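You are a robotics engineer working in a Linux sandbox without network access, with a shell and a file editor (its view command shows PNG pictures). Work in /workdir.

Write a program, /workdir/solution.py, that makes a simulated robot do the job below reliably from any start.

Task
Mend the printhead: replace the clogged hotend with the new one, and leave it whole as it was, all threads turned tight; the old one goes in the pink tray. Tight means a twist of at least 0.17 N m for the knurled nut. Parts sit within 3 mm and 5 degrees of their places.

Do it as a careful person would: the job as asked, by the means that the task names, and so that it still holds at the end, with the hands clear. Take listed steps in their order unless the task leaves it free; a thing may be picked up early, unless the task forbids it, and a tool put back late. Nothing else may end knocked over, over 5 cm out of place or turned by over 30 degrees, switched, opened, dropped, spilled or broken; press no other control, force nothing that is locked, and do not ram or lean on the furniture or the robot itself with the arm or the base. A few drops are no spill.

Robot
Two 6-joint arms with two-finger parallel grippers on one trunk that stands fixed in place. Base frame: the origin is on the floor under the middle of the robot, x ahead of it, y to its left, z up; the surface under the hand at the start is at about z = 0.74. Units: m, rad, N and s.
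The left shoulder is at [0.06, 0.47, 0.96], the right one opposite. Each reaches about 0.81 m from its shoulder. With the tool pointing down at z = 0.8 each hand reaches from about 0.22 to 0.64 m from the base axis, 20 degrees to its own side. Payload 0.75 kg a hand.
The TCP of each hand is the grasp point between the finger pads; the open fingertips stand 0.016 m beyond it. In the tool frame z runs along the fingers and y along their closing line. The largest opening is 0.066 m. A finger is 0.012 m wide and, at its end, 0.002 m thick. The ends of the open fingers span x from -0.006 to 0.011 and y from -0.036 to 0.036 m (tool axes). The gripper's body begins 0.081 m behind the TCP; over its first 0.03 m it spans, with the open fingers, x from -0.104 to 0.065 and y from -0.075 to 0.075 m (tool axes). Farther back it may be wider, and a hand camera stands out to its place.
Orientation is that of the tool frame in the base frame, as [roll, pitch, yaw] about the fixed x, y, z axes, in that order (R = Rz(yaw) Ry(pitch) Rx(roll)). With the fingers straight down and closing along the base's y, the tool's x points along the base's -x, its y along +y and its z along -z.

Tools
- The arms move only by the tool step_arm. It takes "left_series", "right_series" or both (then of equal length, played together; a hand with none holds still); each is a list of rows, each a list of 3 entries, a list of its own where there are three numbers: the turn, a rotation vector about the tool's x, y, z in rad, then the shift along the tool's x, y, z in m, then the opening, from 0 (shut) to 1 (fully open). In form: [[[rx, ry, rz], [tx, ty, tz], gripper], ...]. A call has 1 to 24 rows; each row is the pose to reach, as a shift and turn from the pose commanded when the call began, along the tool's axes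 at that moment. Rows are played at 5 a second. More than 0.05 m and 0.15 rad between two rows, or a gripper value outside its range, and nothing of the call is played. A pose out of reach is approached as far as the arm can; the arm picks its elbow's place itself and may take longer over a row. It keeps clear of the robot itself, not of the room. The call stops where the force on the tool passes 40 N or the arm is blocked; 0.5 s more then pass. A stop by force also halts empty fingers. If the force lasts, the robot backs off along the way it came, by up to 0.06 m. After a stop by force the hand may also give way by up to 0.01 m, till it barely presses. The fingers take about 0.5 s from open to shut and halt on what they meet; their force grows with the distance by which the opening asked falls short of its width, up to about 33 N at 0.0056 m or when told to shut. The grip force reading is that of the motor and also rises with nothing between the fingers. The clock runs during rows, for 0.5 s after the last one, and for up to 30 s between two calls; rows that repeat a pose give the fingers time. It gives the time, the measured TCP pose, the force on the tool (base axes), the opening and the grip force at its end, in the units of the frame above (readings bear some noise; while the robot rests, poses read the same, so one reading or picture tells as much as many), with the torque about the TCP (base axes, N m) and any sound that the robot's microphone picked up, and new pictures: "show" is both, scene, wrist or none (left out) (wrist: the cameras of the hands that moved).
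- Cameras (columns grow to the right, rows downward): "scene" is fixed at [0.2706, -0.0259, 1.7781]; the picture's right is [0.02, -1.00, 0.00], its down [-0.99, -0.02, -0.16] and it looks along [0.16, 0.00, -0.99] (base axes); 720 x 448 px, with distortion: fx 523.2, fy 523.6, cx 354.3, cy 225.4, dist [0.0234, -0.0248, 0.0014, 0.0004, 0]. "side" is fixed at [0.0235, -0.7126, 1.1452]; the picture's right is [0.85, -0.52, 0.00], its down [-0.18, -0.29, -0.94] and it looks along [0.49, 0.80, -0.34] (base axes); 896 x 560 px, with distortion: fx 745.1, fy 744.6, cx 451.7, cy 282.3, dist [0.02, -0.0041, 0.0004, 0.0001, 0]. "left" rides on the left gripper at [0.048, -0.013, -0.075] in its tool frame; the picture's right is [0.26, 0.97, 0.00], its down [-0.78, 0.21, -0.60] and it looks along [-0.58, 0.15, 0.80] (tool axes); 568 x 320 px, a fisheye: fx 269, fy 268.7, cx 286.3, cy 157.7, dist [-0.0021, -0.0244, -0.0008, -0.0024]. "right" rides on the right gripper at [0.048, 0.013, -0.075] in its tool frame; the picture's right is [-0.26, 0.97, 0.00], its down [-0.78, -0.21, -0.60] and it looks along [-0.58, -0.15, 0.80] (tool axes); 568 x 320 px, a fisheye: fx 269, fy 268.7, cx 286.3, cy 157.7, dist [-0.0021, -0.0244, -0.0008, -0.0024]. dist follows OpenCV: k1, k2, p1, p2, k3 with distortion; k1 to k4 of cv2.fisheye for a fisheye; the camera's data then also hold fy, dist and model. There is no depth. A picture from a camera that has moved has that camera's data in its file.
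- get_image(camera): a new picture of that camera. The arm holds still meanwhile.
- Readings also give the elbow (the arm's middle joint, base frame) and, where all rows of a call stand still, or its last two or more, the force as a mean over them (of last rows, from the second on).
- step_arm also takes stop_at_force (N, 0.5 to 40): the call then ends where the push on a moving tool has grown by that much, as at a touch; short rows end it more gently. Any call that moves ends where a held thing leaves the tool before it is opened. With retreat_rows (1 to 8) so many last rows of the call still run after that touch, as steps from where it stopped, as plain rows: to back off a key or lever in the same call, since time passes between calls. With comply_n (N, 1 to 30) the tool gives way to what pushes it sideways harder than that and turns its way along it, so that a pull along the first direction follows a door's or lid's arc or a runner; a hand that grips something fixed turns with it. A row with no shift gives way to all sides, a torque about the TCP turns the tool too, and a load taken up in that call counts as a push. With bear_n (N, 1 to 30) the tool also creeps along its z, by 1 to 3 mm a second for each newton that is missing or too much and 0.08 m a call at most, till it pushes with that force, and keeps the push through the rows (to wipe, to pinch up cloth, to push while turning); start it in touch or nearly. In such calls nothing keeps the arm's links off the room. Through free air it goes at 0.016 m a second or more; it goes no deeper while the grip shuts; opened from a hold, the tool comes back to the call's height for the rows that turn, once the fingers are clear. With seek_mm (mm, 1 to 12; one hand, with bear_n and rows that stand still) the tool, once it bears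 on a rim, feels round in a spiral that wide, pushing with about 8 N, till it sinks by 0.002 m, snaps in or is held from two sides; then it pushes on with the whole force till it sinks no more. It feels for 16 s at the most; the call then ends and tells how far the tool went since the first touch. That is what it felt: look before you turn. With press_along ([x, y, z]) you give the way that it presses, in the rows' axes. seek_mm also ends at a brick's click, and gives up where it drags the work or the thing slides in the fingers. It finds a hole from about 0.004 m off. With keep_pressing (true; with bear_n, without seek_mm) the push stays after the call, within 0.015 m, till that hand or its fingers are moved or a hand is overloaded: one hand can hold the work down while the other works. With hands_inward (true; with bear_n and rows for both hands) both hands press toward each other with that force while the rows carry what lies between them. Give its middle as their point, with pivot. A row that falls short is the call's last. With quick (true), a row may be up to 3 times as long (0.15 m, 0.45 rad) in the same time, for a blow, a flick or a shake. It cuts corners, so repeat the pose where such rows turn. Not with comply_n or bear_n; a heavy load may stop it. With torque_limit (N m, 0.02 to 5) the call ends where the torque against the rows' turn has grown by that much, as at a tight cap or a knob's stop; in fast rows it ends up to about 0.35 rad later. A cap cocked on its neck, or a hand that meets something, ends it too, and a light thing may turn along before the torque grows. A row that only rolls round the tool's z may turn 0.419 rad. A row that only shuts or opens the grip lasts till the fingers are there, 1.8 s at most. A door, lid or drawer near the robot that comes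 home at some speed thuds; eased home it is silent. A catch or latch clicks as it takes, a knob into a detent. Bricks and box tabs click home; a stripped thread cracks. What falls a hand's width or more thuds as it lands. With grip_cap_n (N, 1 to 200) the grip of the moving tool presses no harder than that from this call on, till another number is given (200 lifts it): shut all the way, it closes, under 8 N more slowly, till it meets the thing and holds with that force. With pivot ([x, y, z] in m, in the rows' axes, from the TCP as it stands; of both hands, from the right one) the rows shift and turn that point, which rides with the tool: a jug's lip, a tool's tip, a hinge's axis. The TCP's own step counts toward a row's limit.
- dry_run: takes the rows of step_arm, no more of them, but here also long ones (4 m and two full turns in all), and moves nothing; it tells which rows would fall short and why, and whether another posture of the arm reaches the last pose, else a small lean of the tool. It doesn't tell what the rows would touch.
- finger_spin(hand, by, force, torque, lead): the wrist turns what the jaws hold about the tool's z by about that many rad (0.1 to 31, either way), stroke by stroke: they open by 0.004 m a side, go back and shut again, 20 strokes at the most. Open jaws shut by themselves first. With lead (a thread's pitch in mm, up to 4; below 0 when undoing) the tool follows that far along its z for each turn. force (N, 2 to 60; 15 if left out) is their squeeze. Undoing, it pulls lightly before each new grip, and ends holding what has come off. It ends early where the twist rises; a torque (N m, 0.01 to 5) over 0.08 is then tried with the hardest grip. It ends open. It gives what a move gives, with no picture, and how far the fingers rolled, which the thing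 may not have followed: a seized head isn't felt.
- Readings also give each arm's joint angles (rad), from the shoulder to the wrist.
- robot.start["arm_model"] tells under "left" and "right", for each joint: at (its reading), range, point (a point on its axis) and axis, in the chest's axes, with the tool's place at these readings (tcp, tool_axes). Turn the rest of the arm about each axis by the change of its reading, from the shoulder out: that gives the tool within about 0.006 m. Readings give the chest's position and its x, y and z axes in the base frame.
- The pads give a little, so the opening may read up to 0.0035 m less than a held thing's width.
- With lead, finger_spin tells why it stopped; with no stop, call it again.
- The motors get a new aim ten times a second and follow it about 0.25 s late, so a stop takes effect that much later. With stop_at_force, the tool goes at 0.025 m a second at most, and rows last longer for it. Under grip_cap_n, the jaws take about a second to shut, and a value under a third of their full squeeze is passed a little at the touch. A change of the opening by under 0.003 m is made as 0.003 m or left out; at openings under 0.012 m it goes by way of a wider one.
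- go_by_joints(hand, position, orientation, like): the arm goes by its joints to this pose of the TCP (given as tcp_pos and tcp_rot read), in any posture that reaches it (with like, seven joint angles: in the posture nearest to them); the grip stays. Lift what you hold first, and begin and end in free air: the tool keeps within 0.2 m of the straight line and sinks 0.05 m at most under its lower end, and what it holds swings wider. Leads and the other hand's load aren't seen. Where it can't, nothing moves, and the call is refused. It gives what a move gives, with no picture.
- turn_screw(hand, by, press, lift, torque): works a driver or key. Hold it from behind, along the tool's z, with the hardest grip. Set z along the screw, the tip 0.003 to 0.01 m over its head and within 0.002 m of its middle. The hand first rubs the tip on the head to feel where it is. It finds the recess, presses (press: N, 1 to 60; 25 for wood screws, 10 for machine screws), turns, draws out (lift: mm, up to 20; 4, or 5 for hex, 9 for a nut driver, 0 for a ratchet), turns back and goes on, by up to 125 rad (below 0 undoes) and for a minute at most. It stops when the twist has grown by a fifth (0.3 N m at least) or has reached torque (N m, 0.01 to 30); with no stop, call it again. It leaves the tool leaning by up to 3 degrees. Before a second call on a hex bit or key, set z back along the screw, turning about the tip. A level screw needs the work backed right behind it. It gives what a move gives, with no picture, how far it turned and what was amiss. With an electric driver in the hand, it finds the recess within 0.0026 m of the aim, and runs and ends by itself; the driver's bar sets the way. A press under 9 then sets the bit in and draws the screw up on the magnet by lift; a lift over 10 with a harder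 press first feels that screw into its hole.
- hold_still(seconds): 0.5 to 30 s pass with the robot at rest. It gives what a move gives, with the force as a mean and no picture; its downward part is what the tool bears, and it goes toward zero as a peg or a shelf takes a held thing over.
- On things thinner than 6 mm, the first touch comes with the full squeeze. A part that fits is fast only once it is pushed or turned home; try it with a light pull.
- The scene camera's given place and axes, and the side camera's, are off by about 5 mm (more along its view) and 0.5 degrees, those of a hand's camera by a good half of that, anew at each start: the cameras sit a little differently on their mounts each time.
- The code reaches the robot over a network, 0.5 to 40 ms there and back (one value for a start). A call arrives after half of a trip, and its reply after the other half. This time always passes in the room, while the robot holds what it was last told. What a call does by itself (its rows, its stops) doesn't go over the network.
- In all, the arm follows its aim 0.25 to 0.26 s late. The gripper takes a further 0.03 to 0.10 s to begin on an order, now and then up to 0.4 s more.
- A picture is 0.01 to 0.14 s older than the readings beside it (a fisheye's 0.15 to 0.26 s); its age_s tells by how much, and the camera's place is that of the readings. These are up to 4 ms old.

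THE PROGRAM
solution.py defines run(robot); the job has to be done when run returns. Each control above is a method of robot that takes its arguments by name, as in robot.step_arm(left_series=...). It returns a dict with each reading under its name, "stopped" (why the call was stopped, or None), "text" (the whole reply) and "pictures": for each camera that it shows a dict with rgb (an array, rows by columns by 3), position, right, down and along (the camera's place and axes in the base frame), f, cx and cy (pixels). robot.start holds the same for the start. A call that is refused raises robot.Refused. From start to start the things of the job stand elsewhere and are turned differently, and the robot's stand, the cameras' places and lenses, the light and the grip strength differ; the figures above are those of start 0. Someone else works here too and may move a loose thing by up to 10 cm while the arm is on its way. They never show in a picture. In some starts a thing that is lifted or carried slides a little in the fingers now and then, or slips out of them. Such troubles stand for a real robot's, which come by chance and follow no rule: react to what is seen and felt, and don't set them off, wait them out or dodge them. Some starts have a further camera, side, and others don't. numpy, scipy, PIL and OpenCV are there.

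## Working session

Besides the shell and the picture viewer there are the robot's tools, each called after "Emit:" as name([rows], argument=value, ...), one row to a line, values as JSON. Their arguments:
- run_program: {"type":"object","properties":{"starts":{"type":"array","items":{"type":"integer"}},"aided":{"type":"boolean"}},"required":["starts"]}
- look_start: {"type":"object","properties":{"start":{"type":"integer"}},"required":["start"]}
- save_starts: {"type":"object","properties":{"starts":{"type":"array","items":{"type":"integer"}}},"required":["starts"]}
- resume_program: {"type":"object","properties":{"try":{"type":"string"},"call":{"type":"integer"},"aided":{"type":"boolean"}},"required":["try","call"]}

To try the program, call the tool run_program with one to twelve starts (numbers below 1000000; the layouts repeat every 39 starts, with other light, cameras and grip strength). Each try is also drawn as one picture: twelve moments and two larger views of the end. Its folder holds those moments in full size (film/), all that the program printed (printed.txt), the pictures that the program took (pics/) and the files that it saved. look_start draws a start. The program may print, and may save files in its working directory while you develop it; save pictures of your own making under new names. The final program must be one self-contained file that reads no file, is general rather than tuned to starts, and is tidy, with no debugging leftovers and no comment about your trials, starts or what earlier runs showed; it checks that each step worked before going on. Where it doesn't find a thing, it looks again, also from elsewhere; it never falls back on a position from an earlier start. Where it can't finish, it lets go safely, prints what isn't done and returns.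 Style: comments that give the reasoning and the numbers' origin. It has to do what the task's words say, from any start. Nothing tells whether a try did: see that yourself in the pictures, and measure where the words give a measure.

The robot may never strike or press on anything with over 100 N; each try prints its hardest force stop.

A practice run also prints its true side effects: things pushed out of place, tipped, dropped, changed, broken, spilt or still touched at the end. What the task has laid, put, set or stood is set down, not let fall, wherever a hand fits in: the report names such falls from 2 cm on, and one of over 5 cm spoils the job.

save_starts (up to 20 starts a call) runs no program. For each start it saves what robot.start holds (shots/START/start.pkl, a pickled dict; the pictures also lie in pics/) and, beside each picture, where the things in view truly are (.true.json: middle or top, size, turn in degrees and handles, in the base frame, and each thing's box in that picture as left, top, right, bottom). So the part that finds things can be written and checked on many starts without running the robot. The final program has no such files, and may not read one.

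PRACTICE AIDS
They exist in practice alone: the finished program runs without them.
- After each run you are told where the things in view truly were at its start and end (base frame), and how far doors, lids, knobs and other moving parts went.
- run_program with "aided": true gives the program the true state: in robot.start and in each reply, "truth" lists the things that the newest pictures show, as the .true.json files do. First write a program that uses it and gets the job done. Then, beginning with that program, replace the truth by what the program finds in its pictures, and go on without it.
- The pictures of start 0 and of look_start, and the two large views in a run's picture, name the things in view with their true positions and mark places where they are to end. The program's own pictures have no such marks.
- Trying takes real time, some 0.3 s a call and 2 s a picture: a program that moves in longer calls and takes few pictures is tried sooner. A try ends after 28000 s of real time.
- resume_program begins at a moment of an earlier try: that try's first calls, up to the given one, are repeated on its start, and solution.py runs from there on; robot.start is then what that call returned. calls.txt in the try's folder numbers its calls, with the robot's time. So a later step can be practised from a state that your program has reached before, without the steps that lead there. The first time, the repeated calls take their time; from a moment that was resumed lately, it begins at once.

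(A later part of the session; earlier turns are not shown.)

```bash
cd /workdir/dev; cat world.py
```

```text
# ---------------------------------------------------------------- what is where

class Trouble(Exception):
    """A step didn't work out; it may be tried again."""


def lying(shift, turn):
    """Doubt (mm, rad) in the pose of a thing that lies flat."""
    return np.array([shift, shift, 0, 0, 0, turn])


def loose(shift, turn):
    return np.repeat([shift, turn], 3)


def hold(at, yaw, lean=0., off=3.3):
    """Tool pose with the fingertips at a point; their middle lies 3.3 mm off the tool's axis."""
    return pose(at) @ upright(rad(yaw)) @ pose(rv=(0, rad(lean), 0)) @ pose((-off, 0, -TIP))


class Thing:
    """A rigid thing. It lies loose, or rides with its holder: a hand, or the head."""

    def __init__(self, name, shape, seat=None, entry=0., width=0., gape=0., holds=()):
        """A part has a seat on the head, meets its guides `entry` above it, and is gripped across
        `width`, with the fingers coming open to `gape`, in one of the tool poses `holds`."""
        self.name, self.shape, self.seat, self.entry = name, shape, seat, entry
        self.width, self.gape, self.holds = width, gape, holds
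        self.holder, self.local, self.lost = None, flat(0, 0, BOARD_TOP), True
        self.low, self.high = shape.corners.min(0), shape.corners.max(0)
        self.rests = [np.eye(4)]        # the ways in which it can lie
        self.tipping = None             # how to tip it off its side: holds, width, turn of the tool
        self.period = None              # the step by which its slots or fins repeat

    @property
    def T(self):
        return self.local if self.holder is None else self.holder.T @ self.local

    @T.setter
    def T(self, T):
        self.local = T if self.holder is None else inv(self.holder.T) @ T

    def hand_to(self, holder):
        T = self.T
        self.holder = holder
        self.T = T

    def lose(self):
        self.hand_to(None)
        self.lost = True

    def middle(self):
        return pose(apply(self.T, self.shape.centre))

    def move(self, step):
        """Shift the thing and turn it about its middle (base axes)."""
        self.T = self.middle() @ untwist(step) @ inv(self.middle()) @ self.T

    def doubt(self, shift):
        """A thing that is known to lie flat keeps its height and stays level."""
        return lying(shift, shift / 70) if tilt_of(self.T) < 1e-3 else loose(.7 * shift, shift / 50)


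def erring(T, error):
    """A pose, shifted and turned on the spot (base axes)."""
    E = pose(T[:3, 3] + error[:3], error[3:])
    E[:3, :3] = E[:3, :3] @ T[:3, :3]
    return E


class Eye:
    """A camera whose true pose is its read pose and an error, which its pictures reveal.

    The error is `effect` times some unknown causes, kept in a Kalman filter. The last six of
    them are a plain shift and turn.
    """

    def __init__(self, robot, name, read, doubts):
        self.robot, self.name, self.read = robot, name, read
        self.mount, self.gain = np.eye(4), np.ones(3)
        self.causes, self.spread = np.zeros(len(doubts)), np.diag(doubts) ** 2

    effect = np.eye(6)

    @property
    def T(self):
        return erring(self.read, self.effect @ self.causes)

    @property
    def cov(self):
        return self.effect @ self.spread @ self.effect.T

    @property
    def camera(self):
        return self.T @ self.mount

    def miss(self, T, at=(0, 0, 0)):
        """What the point `at` lacks to where T puts it, and the turn that is lacking (base axes)."""
        return np.r_[apply(T, at) - apply(self.T, at), twist(T @ inv(self.T))[3:]]

    def blur(self, doubt):
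        self.spread = self.spread + np.diag(np.r_[np.zeros(len(self.spread) - 6), doubt]) ** 2

    def assume(self, T):
        self.causes = self.causes + np.r_[np.zeros(len(self.causes) - 6), self.miss(T)]

    def learn(self, T, cov):
        gain = self.spread @ self.effect.T @ inv(self.cov)
        self.causes = self.causes + gain @ self.miss(T)
        self.spread = self.spread - gain @ (self.cov - cov) @ gain.T
        self.assume(T)

    def picture(self):
        return Picture(self.robot.get_image(camera=self.name)['pictures'][self.name])


class Hand(Arm, Eye):
    """An arm with its camera, moved in the terms of what the cameras see."""

    def __init__(self, robot, side):
        Arm.__init__(self, robot, side)
        # Its causes of error: the whole room seems shifted (by the overhead camera's own error), and
        # each joint reads off by up to some degrees, most of all at the wrist.
        Eye.__init__(self, robot, side, self.read, np.r_[loose(10, .01), .01, .012, .02, .04, .03, .04, loose(1, .005)])
        self.load, self.width, self.last = None, 0., self.read.copy()
        self.find_mount(Picture(robot.start['pictures'][side]))

    def take_in(self, reply):
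        Arm.take_in(self, reply)
        self.effect = self.effect_at(self.q)

    def effect_at(self, q):
        T, J = self.forward(q)
        room = np.eye(6)
        room[:3, 3:] = np.cross(np.eye(3), T[:3, 3] - AHEAD).T
        return np.hstack([room, J / loose(1, 200)[:, None], np.eye(6)])

    def find_mount(self, pic):
        """The camera sits up to some 9 mm off its given place: the fingers in its picture tell where."""
        T = inv(pic.read) @ self.read
        backdrop = Shape([box(-900, 900, -900, 900, 200, 210, STEEL, edges=False)])
        fingers = finger_shape(round(self.opening, 1))
        edges = Edges(pic, [(fingers, T), (backdrop, T)], 0, 100)
        shifts = np.mgrid[-5:5.1, -5:5.1, -10.5:11:1.5].reshape(3, -1).T
        px = pic.project(apply(T, edges.X)[None] + shifts[:, None])
        out = 3 * np.sign(edges.after - edges.before)[:, :1] * edges.across
        contrast = np.clip((pic.colours(px + out) - pic.colours(px - out)).mean(2), 0, 50).mean(1)
        first = pose(shifts[contrast.argmax()]) @ T
        fit = Fit(pic, [(fingers, first), (backdrop, T)], {0: 5}, [([0], np.eye(4), np.diag(loose(2, .003)) ** 2)])
        note('mount', self.side, fit.share[0], (untwist(fit.steps[0]) @ first - T)[:3, 3])
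        self.mount = inv(untwist(fit.steps[0]) @ first if fit.share[0] > .4 else T)

    def picture(self):
        # What the filter's causes don't explain (the gears' play, the links' give) is about a
        # millimetre and a quarter of a degree, and more after a long way.
        way, angle = norm(twist(inv(self.last) @ self.read).reshape(2, 3), axis=1)
        swing = norm((self.last - self.read)[:3, 2])
        self.blur(loose(.6 + .008 * way + .3 * angle + 1.5 * swing, .005 + 3e-5 * way + .002 * angle + .006 * swing))
        self.last = self.read.copy()
        return Eye.picture(self)

    def as_read(self, T):
        return erring(T, -self.effect @ self.causes)

    def stretch(self, T):
        return norm(apply(self.as_read(T), self.wrist) - self.shoulder)

    def strain(self, T):
        """0 for a pose that the arm takes with ease, 1 at the limit of its reach or of a joint."""
        if self.stretch(T) > 604:
            return 2. + (self.stretch(T) - 604) / 20
        q = self.roll_to(self.as_read(T))[1]
        room = np.minimum(q - self.limits[:, 0], self.limits[:, 1] - q).min()
        return max(0., (self.stretch(T) - REACH) / 20, 1 - (room - rad(4)) / rad(12))

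    def check(self, done):
        if self.load is not None and self.opening < self.width - 4:
            thing, self.load = self.load, None
            thing.lose()
            raise Trouble('the %s slipped out of the fingers' % thing.name)
        if not done:
            raise Trouble('the %s arm was stopped: %s' % (self.side, self.reply['stopped'] or 'out of reach'))

    def go(self, T, opening=None, step=30., free=True):
        """In a straight line; `free` is false where the hand may meet something."""
        goal = erring(T, -self.effect_at(self.roll_to(self.as_read(T))[1]) @ self.causes)
        self.check(self.follow(self.line(self.read, goal, step, self.roll_to(goal)[0]), opening, free))

    def settle(self, T, within, at=(0, 0, TIP), height=2., tries=4):
        """Creep till the point `at` is so many mm from its aim, sideways and in height."""
        weights = np.array([1, 1, within / height, .2, .2, .25])
        for _ in range(tries):
            miss = self.miss(T, at)
            if norm(miss * loose(1, 200) * weights) < 1.3 * within + .3 and norm(miss[:2]) < within:
                return
            self.check(self.nudge(miss, self.read[:3, :3] @ np.asarray(at, float), weights))

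    def press(self, force, at=(3.3, 0, TIP)):
        """Push down with the fingertips (below 0: pull up; 0: let the joints rest)."""
        self.check(self.push((0, 0, -force), at))

    def set_fingers(self, opening):
        self.check(self.send([self.command], opening))

    def take(self, thing, width, fixed=False):
        """Shut the fingers on a thing; unless it is fixed, it rides with the hand from now on."""
        before = self.opening
        self.set_fingers(0)
        # The pads give, so the opening may read up to 3.5 mm less than the width.
        if not width - 4 < self.opening < width + 2.5:
            closed = self.opening
            self.set_fingers(before)
            thing.lose()
            raise Trouble('the fingers closed to %.0f mm on the %s' % (closed, thing.name))
        self.load, self.width = thing, self.opening
        if not fixed:
            thing.hand_to(self)

    def release(self, opening):
        if self.load.holder is self:
            self.load.hand_to(None)
        self.load = None
        self.set_fingers(opening)


def tint(colours):
    """Hue (two numbers) and brightness against the bare board's; glare and shade leave the hue alone."""
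    a, b = np.sqrt(colours + 10), np.sqrt(np.array(GREY_BLUE) + 10.)
    hue = (unit(a) - unit(b)) @ np.array([[5, -5, 0], [3, 3, -6.]]).T
    return np.dstack([hue, 2.5 * np.log(norm(a, axis=-1) / norm(b))])


class World:
    """The things of the job, kept up to date by fitting their shapes to the pictures."""

    def __init__(self, robot):
        self.left, self.right = Hand(robot, 'left'), Hand(robot, 'right')
        # The board's place in the overhead camera's picture is the reference for all else, so
        # that only this camera's height and tilt are in doubt.
        self.overhead = Eye(robot, 'scene', Picture(robot.start['pictures']['scene']).read, np.array([.1, .1, 6, .003, .003, 1e-4]))
        self.board, self.tray = Thing('board', board_shape()), Thing('tray', tray_shape())
        self.head = Thing('printhead', head_shape())
        self.cover = Thing('cover', cover_shape(), flat(0, 0, 29), 6.7, 42.6, 60,
                           [hold((0, 0, 33.5), a, lean) for lean in (0, 15, -15) for a in (180, 0)])
        self.cover.period = (7.5, 0, 0)
        self.duct = Thing('fan duct', duct_shape(), flat(0, -43, 44), 12.3, 29.6, 42,
                          [hold((0, 0, 7.5), a, lean) for lean in (0, 15, -15) for a in (180, 0)])
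        self.bar = Thing('clamp bar', bar_shape(), flat(0, 0, 44), 20, 18, 32,
                         [hold((0, 0, 3 + abs(lean) / 15), a, lean) for lean in (0, 15, -15) for a in (180, 0)])
        # On its narrow side, the bar falls over by itself from a tilt of 27 degrees on.
        self.bar.rests.append(pose((0, 4.5, 9), (np.pi / 2, 0, 0)))
        self.bar.tipping = [hold((0, 0, 10), a) for a in (0, 180)], 9, rad([38, 0, 0])
        # A nut is held on the tool's axis, to be turned about it.
        round_holds = [hold((0, 0, 4.5), a, off=0) for a in range(0, 360, 30)]
        self.nuts = [Thing(name, nut_shape(), flat(34 * i, 0, 53), 11, 24.4, 35, round_holds)
                     for name, i in zip(('left nut', 'right nut'), SIDES)]
        # The fingertips stay above the pocket's rim, and between the studs.
        by_heatsink = (flat(0, 0, 28), 5.3, 21.8, 29, [hold((0, -4, 8), a, lean) for lean in (0, 15, -15, 28, -28) for a in (90, 270)])
        goo = [rod(1, -34, 4.5, 14.4, 14.6, GOO, edges=False)]
        self.old = Thing('clogged hotend', hotend_shape(SOOT, CHAR, SOOT, SOOT, goo), *by_heatsink)
        self.new = Thing('new hotend', hotend_shape(SILVER, DARK, BLUE, BRASS), *by_heatsink)
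        for hotend in (self.old, self.new):
            hotend.period = (0, 3.46, 0)
            # On its side it is taken by the heatsink's ends, above the throat. The gripper clears
            # the board at leans from 30 degrees (toward its paddle) to 50 (toward its camera).
            hotend.rests.append(pose((-8, 0, 10.9), (0, np.pi / 2, 0)))
            hotend.tipping = [hold((0, 0, 16), a, 28) for a in (0, 180)], 26, rad([0, -76, 0])
        self.parts = [self.cover, self.duct, *self.nuts, self.bar, self.old]
        for part in self.parts:
            part.holder, part.local, part.lost = self.head, part.seat, False
        self.things = [self.board, self.tray, self.head, self.new] + self.parts

    def placed(self):
        return [t for t in self.things if not t.lost and not (t.holder is self.head and self.head.lost)]

    def scene(self, eye, things):
        view = inv(eye.camera)
        hands = [(finger_shape(round(h.opening, 1)), view @ h.T) for h in (self.left, self.right)]
        return [(t.shape, view @ t.T) for t in things] + hands

    def picture(self, eye):
        """A new picture, with its brightness and colour cast evened out on the bare board."""
        pic = eye.picture()
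        px = np.mgrid[10:pic.w:12, 10:pic.h:12].reshape(2, -1).T
        px = px[pic.inside(px)]
        bare = (cast(self.scene(eye, self.placed()), pic.rays(px))[1] == GREY_BLUE).all(1)
        seen = pic.colours(px[None])[0][bare]
        seen = seen[(norm(unit(seen + 1) - unit(np.array(GREY_BLUE)), axis=1) < .09) & (seen[:, 1] > 85)]
        if len(seen) > 25:
            eye.gain = GREY_BLUE / np.median(seen, 0)
        pic.smooth *= eye.gain.astype(np.float32)
        return pic

    def fit(self, eye, pic, doubts, camera=True):
        """Fit things, each within its doubt, to a picture, and the camera's pose with them."""
        things, view = self.placed(), inv(eye.camera)
        cov = eye.cov * camera
        tracked, motions = {}, []
        for thing, doubt in doubts.items():
            F = view @ thing.middle()
            spread = doubt[0] ** 2 + (doubt[5] * thing.shape.radius / 2) ** 2
            if thing.holder is not eye:
                spread += cov[0, 0] + cov[3, 3] * norm((eye.T - thing.middle())[:3, 3]) ** 2
            tracked[things.index(thing)] = 4 * np.sqrt(spread) * pic.f[0] / norm(F[:3, 3])
            motions.append(([i for i, t in enumerate(things) if thing in (t, t.holder)], F, np.diag(doubt ** 2)))
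        motions.append(([i for i, t in enumerate(things) if t.holder is not eye], view @ pose(eye.T[:3, 3]), cov))
        return Fit(pic, self.scene(eye, things), tracked, motions)

    def observe(self, eye, pic, doubts, wanted=()):
        """Update the camera, and the things of which enough edges are there; gives those things."""
        fit, belief = self.fit(eye, pic, doubts), (eye.causes, eye.spread)
        # A right fit finds some three in four edges, a wrong one a third. Then things are farther
        # off than was thought: try with more doubt, and from where the colours fall into place.
        for by_colours in (False, True):
            poor = fit.whole < .58 or any(share < .5 for t, share in zip(doubts, fit.share) if t in wanted)
            if poor and eye is not self.overhead:
                eye.blur(loose(5, .03))
                if by_colours:
                    self.line_up(eye, pic)
                other = self.fit(eye, pic, {t: doubt * (4 if t in wanted else 1) for t, doubt in doubts.items()})
                if other.merit > 1.08 * fit.merit + 15:
                    fit, belief = other, (eye.causes, eye.spread)
        eye.causes, eye.spread = belief
        seen = [t for t, share, count in zip(doubts, fit.share, fit.count) if share >= .42 and count >= 25]
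        for thing, step in zip(doubts, fit.steps):
            if thing in seen:
                thing.move(step)
        if any(t.holder is not eye for t in seen):
            about = pose(eye.T[:3, 3])
            eye.learn(about @ inv(untwist(fit.steps[-1])) @ inv(about) @ eye.T, fit.cov)
        for thing in wanted:
            if thing in seen:
                self.count_slots(eye, pic, thing)
        return seen

    def edges_found(self, eye, pic, thing, T, most=900):
        """How many edges of a thing at the pose T are in the picture, and how many should be."""
        scene = [(thing.shape, inv(eye.camera) @ T)] + self.scene(eye, [t for t in self.placed() if t is not thing])
        weight = Edges(pic, scene, 0, most).search(scene[0][1], 2)[1]
        return np.sum(weight > .2), len(weight)

    def count_slots(self, eye, pic, thing):
        """A fit may have locked on to the next slot or fin: move on while that leaves fewer edges unfound."""
        for _ in range(3 if thing.period else 0):
            poses = [thing.T @ pose(np.multiply(thing.period, k)) for k in (0, -1, 1)]
            best = np.argmax([found / (expected + 20) + .015 * (T is poses[0])
                              for T in poses for found, expected in [self.edges_found(eye, pic, thing, T)]])
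            if not best:
                return
            note('slot', thing.name, best)
            thing.T = poses[best]
            thing.move(self.fit(eye, pic, {thing: thing.doubt(1)}, False).steps[0])

    def line_up(self, eye, pic):
        """Shift and turn the camera's pose till the colours about the head fall roughly where the picture has them."""
        at = self.head.T[:3, 3]
        px = np.mgrid[4:pic.w:7, 4:pic.h:7].reshape(2, -1).T
        rays, scene = pic.rays(px[pic.inside(px)]), self.scene(eye, [t for t in self.placed() if t.holder is not eye])
        depth, colour, _ = cast(scene[:-2], rays)
        X = apply(eye.camera, rays * np.minimum(depth, 9999)[:, None])
        near = norm(X - at, axis=1) < 125
        if near.sum() < 50:
            return
        X, want = X[near], tint(colour[near][None])
        hidden = np.zeros((pic.h, pic.w), np.uint8)
        shape, T = scene[-2 if eye is self.left else -1]
        for solid in shape.solids:
            if apply(T, solid.corners)[:, 2].min() > -30:
                cv2.fillConvexPoly(hidden, cv2.convexHull(pic.project(apply(T, solid.corners)).astype(np.int32)), 1)
        moves = [pose(at) @ flat(x, y, 0, rad(a)) @ pose(-at) for x, y, a in product(range(-44, 45, 4), range(-44, 45, 4), (-6, -2, 2, 6))]
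        camera = eye.camera
        px = np.array([pic.project(apply(inv(D @ camera), X)) for D in moves])
        valid = pic.inside(px) & (cv2.remap(hidden, *px.astype(np.float32).transpose(2, 0, 1), cv2.INTER_NEAREST) == 0)
        wrong = np.minimum(np.sum((tint(pic.colours(px)) - want) ** 2, 2), .5)
        eye.assume(moves[np.argmin((np.sum(wrong * valid, 1) + 5) / (valid.sum(1) + 10))] @ eye.T)

    def guesses(self, eye, pic, thing, rest, near, radius, floor):
        """Likely poses of a thing in its rest pose `rest` about a place, by its colours as seen from above."""
        riders = [t for t in self.things if t.holder is thing]
        model = [(thing.shape, rest)] + [(t.shape, rest @ t.local) for t in riders]
        middle = apply(rest, thing.shape.centre)
        cell = max(thing.shape.radius / 30, radius / 170, 1.)
        n = int(thing.shape.radius / cell) + 5
        above = pose((middle[0], middle[1], 1500), (np.pi, 0, 0))
        grid = np.mgrid[-n:n + 1, -n:n + 1].T.reshape(-1, 2) * (cell, -cell)
        rays = unit(np.c_[grid, np.full(len(grid), 1500.)])
        depth, colour, _ = cast([(s, inv(above) @ T) for s, T in model], rays)
        solid = np.isfinite(depth).reshape(2 * n + 1, -1)
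        height = np.where(solid, (1500 - depth * rays[:, 2]).reshape(solid.shape), 0)
        colour = np.where(solid[..., None], colour.reshape(solid.shape + (3,)), GREY_BLUE)
        pattern = tint(cv2.GaussianBlur(colour.astype(np.float32), (0, 0), 1.2))
        level = np.where(cv2.dilate(solid.astype(np.uint8), np.ones((9, 9))), np.round(height / 22), -1)

        m = int(radius / cell) + n
        xy = np.mgrid[-m:m + 1, -m:m + 1].T * cell + near[:2]
        known = self.scene(eye, [t for t in self.placed() if t is not thing and t not in riders])
        yaws = np.arange(0, 10 if thing in self.nuts else 360, 10)
        misfit = np.zeros((len(yaws),) + xy.shape[:2], np.float32)
        for layer in (level == k for k in np.unique(level[level >= 0])):
            # The picture, drawn on the level of this layer. Known things count as bare board where
            # they hide that level, or look as they should.
            X = apply(inv(eye.camera), np.dstack([xy, np.full(xy.shape[:2], BOARD_TOP + floor + height[layer].mean())]))
            px, coarse = pic.project(X), X[1::3, 1::3]
            depth, behind, _ = cast(known, unit(coarse.reshape(-1, 3)))
            usual = tint(np.where(np.isfinite(behind), behind, GREY_BLUE).reshape(coarse.shape))
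            hides = depth.reshape(coarse.shape[:2]) < norm(coarse, axis=2)
            usual = cv2.resize(np.dstack([usual, hides]), X.shape[:2], interpolation=cv2.INTER_NEAREST)
            seen = tint(pic.colours(px))
            blind = (usual[..., 3] > 0) | ~pic.inside(px) | (norm(seen - usual[..., :3], axis=2) < .5 * norm(usual[..., :3], axis=2))
            seen = seen * ~blind[..., None]
            seen = np.dstack([-2 * seen, np.sum(seen ** 2, 2)]).astype(np.float32)
            kernels = (np.dstack([pattern, np.ones(solid.shape)]) * layer[..., None]).astype(np.float32)
            for i, yaw in enumerate(yaws):
                turned = cv2.warpAffine(kernels, cv2.getRotationMatrix2D((n, n), -float(yaw), 1), solid.shape)
                misfit[i] += sum(cv2.filter2D(seen[..., c], -1, turned[..., c]) for c in range(4))
        # 0 for a perfect match, 1 for the bare board.
        misfit = 1 + misfit / np.sum(pattern ** 2)
        allowed = norm(xy - near[:2], axis=2) < radius
        if not self.board.lost:
            # On the head, or on and about the board; the leaflet behind it shows the parts too.
            ground, size = (self.head, (75, 85)) if floor else (self.board, (420, 190))
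            allowed &= (np.abs(apply(inv(ground.T), np.dstack([xy, xy[..., 0] * 0]))[..., :2]) < size).all(2)
        misfit[:, ~allowed] = 9
        found, bound = [], min(misfit.min() + .2, .88)
        for yaw, table in zip(yaws, misfit):
            for _ in range(4 if len(yaws) == 1 else 1):
                k = np.unravel_index(table.argmin(), table.shape)
                if table[k] < bound:
                    found.append(flat(*xy[k], BOARD_TOP + floor, rad(yaw)) @ flat(*-middle[:2]) @ rest)
                table[norm(xy - xy[k], axis=2) < 12] = 9
        return found

    def search(self, eye, pic, thing, near, radius, share=.45):
        """Find a lost thing that lies somewhere about a place: guess by colours, decide by edges."""
        before, is_part = thing.T, thing.seat is not None
        thing.lost = False

        def fitted(T, doubt=np.array([4, 4, 4, .15, .15, .12]) if is_part else lying(10, .12)):
            thing.T = T
            fit = self.fit(eye, pic, {thing: doubt}, False)
            thing.move(fit.steps[0])
            return fit.count[0] * fit.share[0] ** 2 * (fit.count[0] >= 25), fit.share[0], thing.T

        def best(fits):
            return max(fits, key=lambda f: f[0] * (f[1] >= share), default=(0, 0, before))

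        def promise(T):
            found, expected = self.edges_found(eye, pic, thing, T, 250)
            return found / (expected + 20)
        starts, floors = [], [0]
        if is_part and eye is not self.overhead and norm(near[:2] - self.head.T[:2, 3]) < 110:
            # It may have fallen back onto its guides, or onto the head's block or the parts on it.
            starts, floors = [self.head.T @ raised(thing.seat, z) for z in np.linspace(0, thing.entry, 3)], [0, 8, 28, 48]
        for rest, floor in product(thing.rests, floors):
            starts += sorted(self.guesses(eye, pic, thing, rest, near, radius, floor), key=promise)[-3:]
        result = best(map(fitted, starts))
        if is_part and result[0] and eye is not self.overhead:
            # It may lean on something.
            thing.T = result[2]
            about = thing.middle()
            leans = [about @ pose((0, 0, 3), .3 * np.array([np.cos(a), np.sin(a), 0])) @ inv(about) for a in rad(np.arange(0, 360, 60))]
            result = best([result] + [fitted(D @ result[2]) for D in leans])
        if not result[0] or result[1] < share:
            thing.T, thing.lost = before, True
            return False
        thing.T = result[2]
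        self.count_slots(eye, pic, thing)
        if is_part and tilt_of(thing.T) < rad(7) and abs(thing.T[2, 3] - BOARD_TOP) < 4:
            merit, _, T = fitted(thing.T, loose(1, .02))
            level = fitted(flat(*T[:2, 3], BOARD_TOP, yaw_of(T)), lying(2, .03))
            thing.T = level[2] if level[0] > .85 * merit else T
        # What looks the same from both ends is taken to have turned the least.
        if thing in (self.cover, self.duct, self.bar, *self.nuts) and abs(yaw_of(inv(before) @ thing.T)) > np.pi / 2:
            thing.T = thing.T @ flat(0, 0, 0, np.pi) if tilt_of(thing.T) < 1 else thing.T
        note('found', thing.name, result[1], twist(inv(self.board.T) @ thing.T))
        return True

    def clearance(self, T, opening, obstacles):
        """The least gap between a gripper at T and obstacles, given as (shape, pose)."""
        gaps = []
        for shape in (finger_shape(opening), GRIPPER_BODY):
            corners = apply(T, shape.corners)
            # The leaflet stands behind the board, 45 mm or more from its edge.
            gaps.append(195 - apply(inv(self.board.T), corners)[:, 1].max())
            for other, place in obstacles:
                gaps.append(other.distance(apply(inv(place), corners)).min())
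                gaps.append(shape.distance(apply(inv(T) @ place, other.points[::3])).min())
        return min(gaps)

    def obstacles(self, *but):
        return [(t.shape, t.T) for t in self.placed() if t not in but]
```

```bash
cd /workdir/dev; sed -n 1,380p job.py
```

```text
# ---------------------------------------------------------------- the job

STROKE = rad(316)               # of the last joint, which ends at 175 degrees either way
RISE = PITCH * STROKE / (2 * np.pi)
TALLEST = 76.                   # the head with its cover on


class Job(World):

    # ------------------------------------------------------------ moving

    def travel(self, hand, goal, opening=None):
        """Up, across above everything on the way, and down to the goal."""
        start, load = hand.T, hand.load
        carried = np.vstack([[(0, -35, TIP), (0, 35, TIP)]] + ([apply(load.local, load.shape.corners)] if load else []))
        hang = max(-(np.vstack([carried, GRIPPER_BODY.corners]) @ T[2, :3]).min() for T in (start, goal))
        a, way = start[:2, 3], (goal - start)[:2, 3]
        # A load is carried low, so that it wouldn't fall far. An empty hand keeps above all
        # things, wherever someone may have put them.
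        top = BOARD_TOP + (8 if load or norm(way) < 25 else TALLEST - 8)
        wide = 150 if max(start[2, 2], goal[2, 2]) > -.8 else norm(carried[:, :2], axis=1).max() + 15
        for shape, T in self.obstacles(load, self.board):
            X = apply(T, shape.points[::4])
            beside = X[:, :2] - a - np.clip((X[:, :2] - a) @ way / (way @ way + 1e-9), 0, 1)[:, None] * way
            top = np.max(X[norm(beside, axis=1) < wide, 2], initial=top)
        level = top + hang + (14 if load else 22)
        if start[2, 3] < level - 3:
            hand.go(raised(start, level - start[2, 3]))
        if goal[2, 3] < level - 3:
            hand.go(raised(goal, level - goal[2, 3]), opening)
        hand.go(goal, opening)

    def rest(self, hand):
        """Out of the overhead camera's view and of the other hand's way, high above the board's end."""
        T = pose((330, 480 if hand is self.left else -480, 1000)) @ upright(0)
        if norm(hand.miss(T)[:3]) > 40:
            self.travel(hand, T)

    def back_off(self, hand):
        """Off the work: up, and back along the fingers if they lean."""
        if hand.T[2, 3] < BOARD_TOP + 130:
            hand.go(raised(hand.T @ pose((0, 0, -15)), 15), step=8, free=False)
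            if hand.T[2, 2] > -.85:
                hand.go(hand.T @ pose((0, 0, -80)))

    # ------------------------------------------------------------ looking

    def look(self, hand, doubts=()):
        """Take the hand's bearings, check what it holds, and look at the things named; gives what was seen."""
        wanted = {hand.load: loose(1.2, .03)} if hand.load and hand.load.holder is hand else {}
        wanted.update(doubts)
        marks = {t: t.local for t in self.placed() if t.holder in (None, self.head) and t not in (self.head, self.board, *wanted)}
        doubts = {**{t: lying(.7, .01) if t.holder else lying(2, .02) for t in marks}, **wanted, self.board: lying(0, 0)}
        if not self.head.lost:
            doubts[self.head] = doubts.pop(self.head, lying(1.5, .015))
        self.pic = self.picture(hand)
        seen = self.observe(hand, self.pic, doubts, wanted)
        # The other things serve as landmarks, but a glimpse of them is not worth keeping.
        for thing, local in marks.items():
            thing.local = local
        return seen

    def view(self, hand, at, height):
        """A pose within reach, about so high above the board, from which the hand's camera looks down on a place."""
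        toward = (hand.shoulder - at)[:2]
        # The camera is on the shoulder's side and looks outward past the fingertips, 22 degrees
        # off the tool's axis; leaning toward the shoulder brings the wrist nearer still.
        ahead = (height + 75) * np.tan(rad(22)) - 48
        for lean in (0, 10, 20, 30, 40):
            T = (flat(at[0], at[1], BOARD_TOP) @ upright(np.arctan2(toward[1], toward[0]) + np.pi)
                 @ pose(rv=(0, -rad(lean), 0)) @ pose((ahead, 0, -height)))
            if hand.stretch(T) < REACH - 10:
                break
        return T

    def survey(self):
        """Find the head and its board from overhead, or else with the left hand's camera."""
        self.rest(self.left)
        self.rest(self.right)
        for eye in (self.overhead, self.left):
            if eye is self.left:
                self.left.go(self.view(eye, AHEAD, 280))
            self.head.lost = self.board.lost = True
            if self.search(eye, self.picture(eye), self.head, AHEAD, 350):
                # The head stands in the middle of its board.
                self.board.T, self.board.lost = self.head.T, False
                pic = self.picture(eye)
                if self.board in self.observe(eye, pic, {self.head: lying(6, .06), self.board: lying(10, .03)}):
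                    break
        else:
            self.head.lost = self.board.lost = True
            raise Trouble('the printhead was not found')
        self.first_place = self.work_place = self.head.T
        for thing in (self.tray, self.new):
            self.search(eye, pic, thing, self.board.T[:3, 3], 380, share=.25)

    def find(self, hand, thing):
        """Look for a lost thing: where it was last, where the overhead camera sees it, then all along the board."""
        def near(at):
            T = self.view(hand, at, 165 if thing in (self.head, self.tray) else 105)
            if hand.strain(T) > 1:
                return False
            self.travel(hand, T, None if hand.load else WIDEST)
            self.look(hand)
            return self.search(hand, self.pic, thing, at, 150)

        def from_overhead():
            self.rest(self.left)
            self.rest(self.right)
            eye = self.overhead
            eye.blur(loose(1.5, .002))
            pic = self.picture(eye)
            self.observe(eye, pic, {t: lying(0, 0) for t in (self.head, self.board) if not t.lost})
            found = self.search(eye, pic, thing, self.board.T[:3, 3], 400, share=.25)
            thing.lose()
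            return found and near(thing.middle()[:3, 3])
        thing.lose()
        if not (near(thing.middle()[:3, 3]) or from_overhead()
                or any(near(apply(self.board.T, (x, y, 0))) for x in range(-280, 281, 140) for y in (-70, 70))):
            raise Trouble('the %s was not found' % thing.name)
        if thing.seat is not None:
            self.in_seat(thing)

    def take_bearings(self, hand):
        """A hand's readings and the overhead camera disagree by up to 3 cm: the head shows by how much."""
        if not self.head.lost:
            self.travel(hand, self.view(hand, self.head.T[:3, 3], 165), WIDEST)
        if self.head.lost or self.head not in self.look(hand, {self.head: lying(3, .02)}):
            self.find(hand, self.head)

    def see(self, hand, thing):
        """Look at a thing near the fingers; it must be there, or somewhere in the picture."""
        if thing.holder is self.head:
            if self.head not in self.look(hand, {thing: lying(.7, .01)}):
                raise Trouble('the printhead is not where it was')
        elif thing not in self.look(hand, {thing: thing.doubt(4)}):
            thing.lose()
            if not self.search(hand, self.pic, thing, thing.middle()[:3, 3], 130):
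                self.find(hand, thing)

    def off_seat(self, thing):
        return twist(inv(self.head.T @ thing.seat) @ thing.T)

    def in_seat(self, thing):
        """Whether a part sits in its place (a nut: anywhere on its stud). If so, it rides with the head."""
        off, height, tilt = self.off_seat(thing), 0., rad(5)
        note('seat', thing.name, off)
        if thing in self.nuts:
            height, tilt = np.clip(off[2], 0, THREAD), rad(9)
            off[2:] = off[2] - height, tilt_of(thing.T), 0, 0
        if norm(off[:3]) > 2.8 or norm(off[3:]) > tilt:
            return False
        thing.holder, thing.local = self.head, raised(thing.seat, height)
        return True

    def on_head(self, thing):
        return (np.abs(apply(inv(self.head.T), thing.middle()[:3, 3])[:2]) < 95).all()

    # ------------------------------------------------------------ picking up and setting down

    def awkward(self, hand, T, opening, obstacles):
        """0 for a pose that is within easy reach and leaves the gripper room."""
        strain = hand.strain(T)
        return strain + (max(0, 2.5 - self.clearance(T, opening, obstacles)) / 3 if strain < 2 else 0)

    def best_hold(self, hand, thing, holds, gape, goals):
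        """The first of the holds that does here and at one of the goals."""
        def cost(rank):
            T = thing.T @ holds[rank]
            here = hand.strain(T) if thing.holder is self.head else self.awkward(hand, T, gape, self.obstacles(thing))
            there = min((hand.strain(goal @ holds[rank]) for goal in goals), default=0)
            # A nut is round: let the camera look toward the head.
            liking = T[:3, 0] @ unit((self.head.T - thing.T)[:3, 3]) + 1 if thing in self.nuts else rank // 2 + .3 * (rank % 2)
            return here + there + .12 * liking
        return holds[min(range(len(holds)), key=cost)]

    def approach(self, hand, thing, holds, gape, goals=()):
        """Bring the open fingers round a thing. Tells whether it still lay as it was thought to."""
        grip = self.best_hold(hand, thing, holds, gape, goals)
        above = grip @ pose((0, 0, -48))
        self.travel(hand, thing.T @ above, gape)
        self.see(hand, thing)
        # Where the fingers have little room, look once more just above the thing.
        for back in (14, 0) if thing in (self.old, self.new) else (0,):
            off = hand.miss(thing.T @ above)
            if norm(np.cross(off[:3], hand.T[:3, 2])) > 18 or norm(off[3:]) > .25:
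                return False
            hand.go(thing.T @ grip @ pose((0, 0, -back)), step=12)
            self.see(hand, thing)
            if norm(hand.miss(thing.T @ grip @ pose((0, 0, -back)))[:3]) > 9:
                self.back_off(hand)
                return False
            hand.settle(thing.T @ grip @ pose((0, 0, -back)), 1.3)
        return True

    def reach_for(self, hand, thing, goals=(), holds=None):
        for _ in range(5):
            if thing.lost:
                self.find(hand, thing)
            if tilt_of(thing.T) > rad(55):
                self.tip_over(hand, thing)
            elif self.approach(hand, thing, holds or thing.holds, thing.gape + 3 * (not self.on_head(thing)), goals):
                return
        raise Trouble('the %s is not lying still' % thing.name)

    def pick(self, hand, thing, goals=()):
        """Take a thing, and lift it slowly and straight off its guides or the board."""
        self.reach_for(hand, thing, goals)
        height = thing.entry + 10 if self.on_head(thing) else 12
        hand.take(thing, thing.width)
        hand.go(raised(hand.T, height), step=5, free=False)

    def tip_over(self, hand, thing):
        """Turn a thing that lies on its side so far that it falls flat when it is let go on the board."""
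        if thing.tipping is None:
            raise Trouble('the %s lies on its side' % thing.name)
        holds, width, turn = thing.tipping
        if not self.approach(hand, thing, [inv(thing.rests[1]) @ T for T in holds], width + 9):
            return
        hand.take(thing, width)
        hand.go(raised(hand.T, 15), step=5, free=False)
        self.look(hand)
        turned, long = hand.T @ pose(rv=turn) @ thing.local, np.argmax(thing.high - thing.low)
        lie = flat(0, 0, 0, long * np.pi / 2 - np.arctan2(turned[1, long], turned[0, long])) @ turned
        lie[:3, 3] += np.r_[(thing.shape.centre - apply(lie, thing.shape.centre))[:2], -apply(lie, thing.shape.corners)[:, 2].min()]
        places = [(T @ lie, lack + .02 * norm((T - thing.T)[:2, 3])) for T, lack in self.free_places(thing, rad(np.arange(0, 360, 45)))]
        T = self.best_place(hand, places)
        self.travel(hand, raised(T, 15) @ inv(thing.local))
        self.look(hand)
        hand.go(raised(T, 1) @ inv(thing.local), step=5, free=False)
        hand.release(width + 12)
        thing.lose()
        self.back_off(hand)

    def put(self, hand, T):
        """Set what the hand holds down at the pose T."""
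        thing = hand.load
        self.travel(hand, raised(T, 20) @ inv(thing.local))
        self.look(hand)
        # The arm gives by about 2 mm before its weight is off the thing.
        hand.go(raised(T, -2) @ inv(thing.local), step=8, free=False)
        hand.release(thing.gape + 3)
        thing.T = T @ flat(*twist(inv(T) @ thing.T)[:2])
        hand.go(raised(hand.T, 26), step=15)
        self.see(hand, thing)

    def free_places(self, thing, turns):
        """Poses on the board for a thing, with how much room (mm) each lacks for it and for the fingers."""
        boxes = [(self.board.T, (x - a, y - b), (x + a, y + b), 14) for x, y, a, b, _ in RIBS]
        boxes.append((self.work_place, self.head.low, self.head.high, 27))
        for other in self.placed():
            if other.holder is None and other not in (thing, self.board):
                gap = 45 if other is self.new else 35 if self.cover in (thing, other) else 27
                boxes.append((other.T, other.low, other.high, gap))
        taken, wanted = [], []
        for T, low, high, gap in boxes:
            points = list(product(*(np.linspace(a, b, int((b - a) / 10) + 2) for a, b in zip(low[:2], high[:2])), [0]))
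            taken.append(apply(inv(self.board.T) @ T, points)[:, :2])
            wanted.append(np.full(len(points), gap))
        taken, wanted = np.vstack(taken), np.concatenate(wanted)
        middles = np.mgrid[-350:351:10, -130:91:10].reshape(2, -1).T
        half = (thing.high - thing.low)[:2] / 2
        for turn in turns:
            R = flat(0, 0, 0, turn)[:2, :2]
            gaps = norm(np.maximum(np.abs((taken @ R)[None] - (middles @ R)[:, None]) - half, 0), axis=2)
            lack = np.maximum((wanted - gaps).max(1), 0)
            fits = (np.abs(middles) + np.abs(R) @ half < (362, 142)).all(1) & (gaps.min(1) > 4)
            for xy, short in zip(middles[fits], lack[fits]):
                yield self.board.T @ flat(*xy, 0, turn) @ flat(*-thing.shape.centre[:2]), short

    def best_place(self, hand, places):
        """Of poses with their costs, the one that is best if reach and room for the gripper count too."""
        thing, best, least = hand.load, None, np.inf
        grip, obstacles = inv(thing.local), self.obstacles(thing)
        places = [(T, cost + max(0, hand.stretch(T @ grip) - REACH + 10)) for T, cost in places]
        for T, cost in sorted(places, key=lambda place: place[1])[:500]:
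            if cost > least:
                break
            cost += 30 * self.awkward(hand, T @ grip, thing.gape + 3, obstacles)
            if cost < least:
                best, least = T, cost
        if best is None:
            raise Trouble('there is no room for the %s' % thing.name)
        note('place', thing.name, least, twist(inv(self.board.T) @ best))
        return best

    def park(self, hand):
        """Set what the hand holds aside on the board: near the head, and turned no more than need be."""
        thing = hand.load
        self.look(hand)
        turn = yaw_of(inv(self.board.T) @ thing.T)
        places = [(T, lack + .03 * norm((T - self.head.T)[:2, 3]) + 2 * abs(yaw_of(inv(thing.T) @ T)))
                  for T, lack in self.free_places(thing, turn + rad([0, 90, -90]))]
        self.put(hand, self.best_place(hand, places))

    # ------------------------------------------------------------ taking off and putting on

    def take_off(self, thing):
        hand = self.left
        if thing.lost:
            self.find(hand, thing)
        if thing.holder is self.head and thing is self.cover:
            self.pull_cover()
        elif thing.holder is self.head and thing in self.nuts:
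            self.unscrew(thing)
        elif self.on_head(thing):
            self.pick(hand, thing)
        if hand.load is not None:
            self.plan_work_place()
            self.park(hand)

    def insert(self, thing, home=0.):
        """Fetch a part and bring it down over its guides, till it is `home` above its seat."""
        hand = self.left

        def aim(height, aside=(0, 0)):
            return self.head.T @ pose((*aside, height)) @ thing.seat @ inv(thing.local)

        def look():
            if not {self.head, thing} <= set(self.look(hand)):
                raise Trouble('the %s or its seat is not seen well enough' % thing.name)
        self.pick(hand, thing, [self.head.T @ thing.seat])
        self.travel(hand, aim(thing.entry + 20))
        look()
        for attempt in range(7):
            if self.awkward(hand, aim(home), thing.gape, self.obstacles(*self.parts, self.new)) > 1.5:
                raise Trouble('the %s has turned too far in the fingers' % thing.name)
            # The guides leave about 1 mm of play. After two straight tries, feel round the aim.
            aside = (attempt > 1) * .9 * np.array([np.cos(2.5 * attempt), np.sin(2.5 * attempt)])
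            hand.go(aim(thing.entry + 4, aside), step=8)
            look()
            hand.settle(aim(thing.entry + 3, aside), .6, thing.local[:3, 3], height=1.5, tries=6)
            hand.go(aim(max(thing.entry - 6, home - 2), aside), step=2.5, free=False)
            note('insert', attempt, self.off_seat(thing))
            if self.off_seat(thing)[2] < max(thing.entry - 3, home + .5):
                if thing.entry - home > 6:
                    hand.go(aim(home - 2), step=4, free=False)
                look()
                off = self.off_seat(thing)
                note('inserted', off)
                if off[2] < home + 2.3 and norm(off[:2]) < 3.2 and tilt_of(thing.T) < rad(6):
                    return
        raise Trouble('the %s does not go into its place' % thing.name)

    def let_go_in_place(self, thing):
        """Let go of a part, and see from above that it sits in its place."""
        hand = self.left
        hand.press(0)
        hand.release(thing.gape)
        hand.go(raised(hand.T, 24), step=12)
        if not {self.head, thing} <= set(self.look(hand, {thing: loose(1.5, .04)})):
            thing.lose()
        if thing.lost or not self.in_seat(thing):
            raise Trouble('the %s does not sit in its place' % thing.name)

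    def put_on(self, thing):
        if thing.lost:
            self.find(self.left, thing)
        if thing.holder is not self.head:
            self.insert(thing)
            self.let_go_in_place(thing)

    # ------------------------------------------------------------ the cover

    def hold_head_down(self, pull):
        """Press on a free corner of the head's block with the shut right hand, clear of the left one at `pull`."""
        hand = self.right
        others = self.obstacles(self.head) + [(shape, raised(pull, z)) for z in (0, 30)
                                              for shape in (finger_shape(self.cover.gape), GRIPPER_BODY)]

        def stance(bearing, lean, roll, up=0., back=0.):
            return (self.head.T @ flat(49, -38, 28 + up, rad(bearing)) @ pose(rv=(0, rad(lean), 0))
                    @ upright(np.pi - rad(roll)) @ pose((-3.3, 0, -TIP - back)))

        def cost(angles):
            T = stance(*angles)
            return hand.strain(T) + max(0, 12 - self.clearance(T, 0., others)) / 8 + angles[1] / 100
        angles = min(product((-30, -45, -60, -75), (38, 45, 52, 60), (-90, -45, 0)), key=cost)
```

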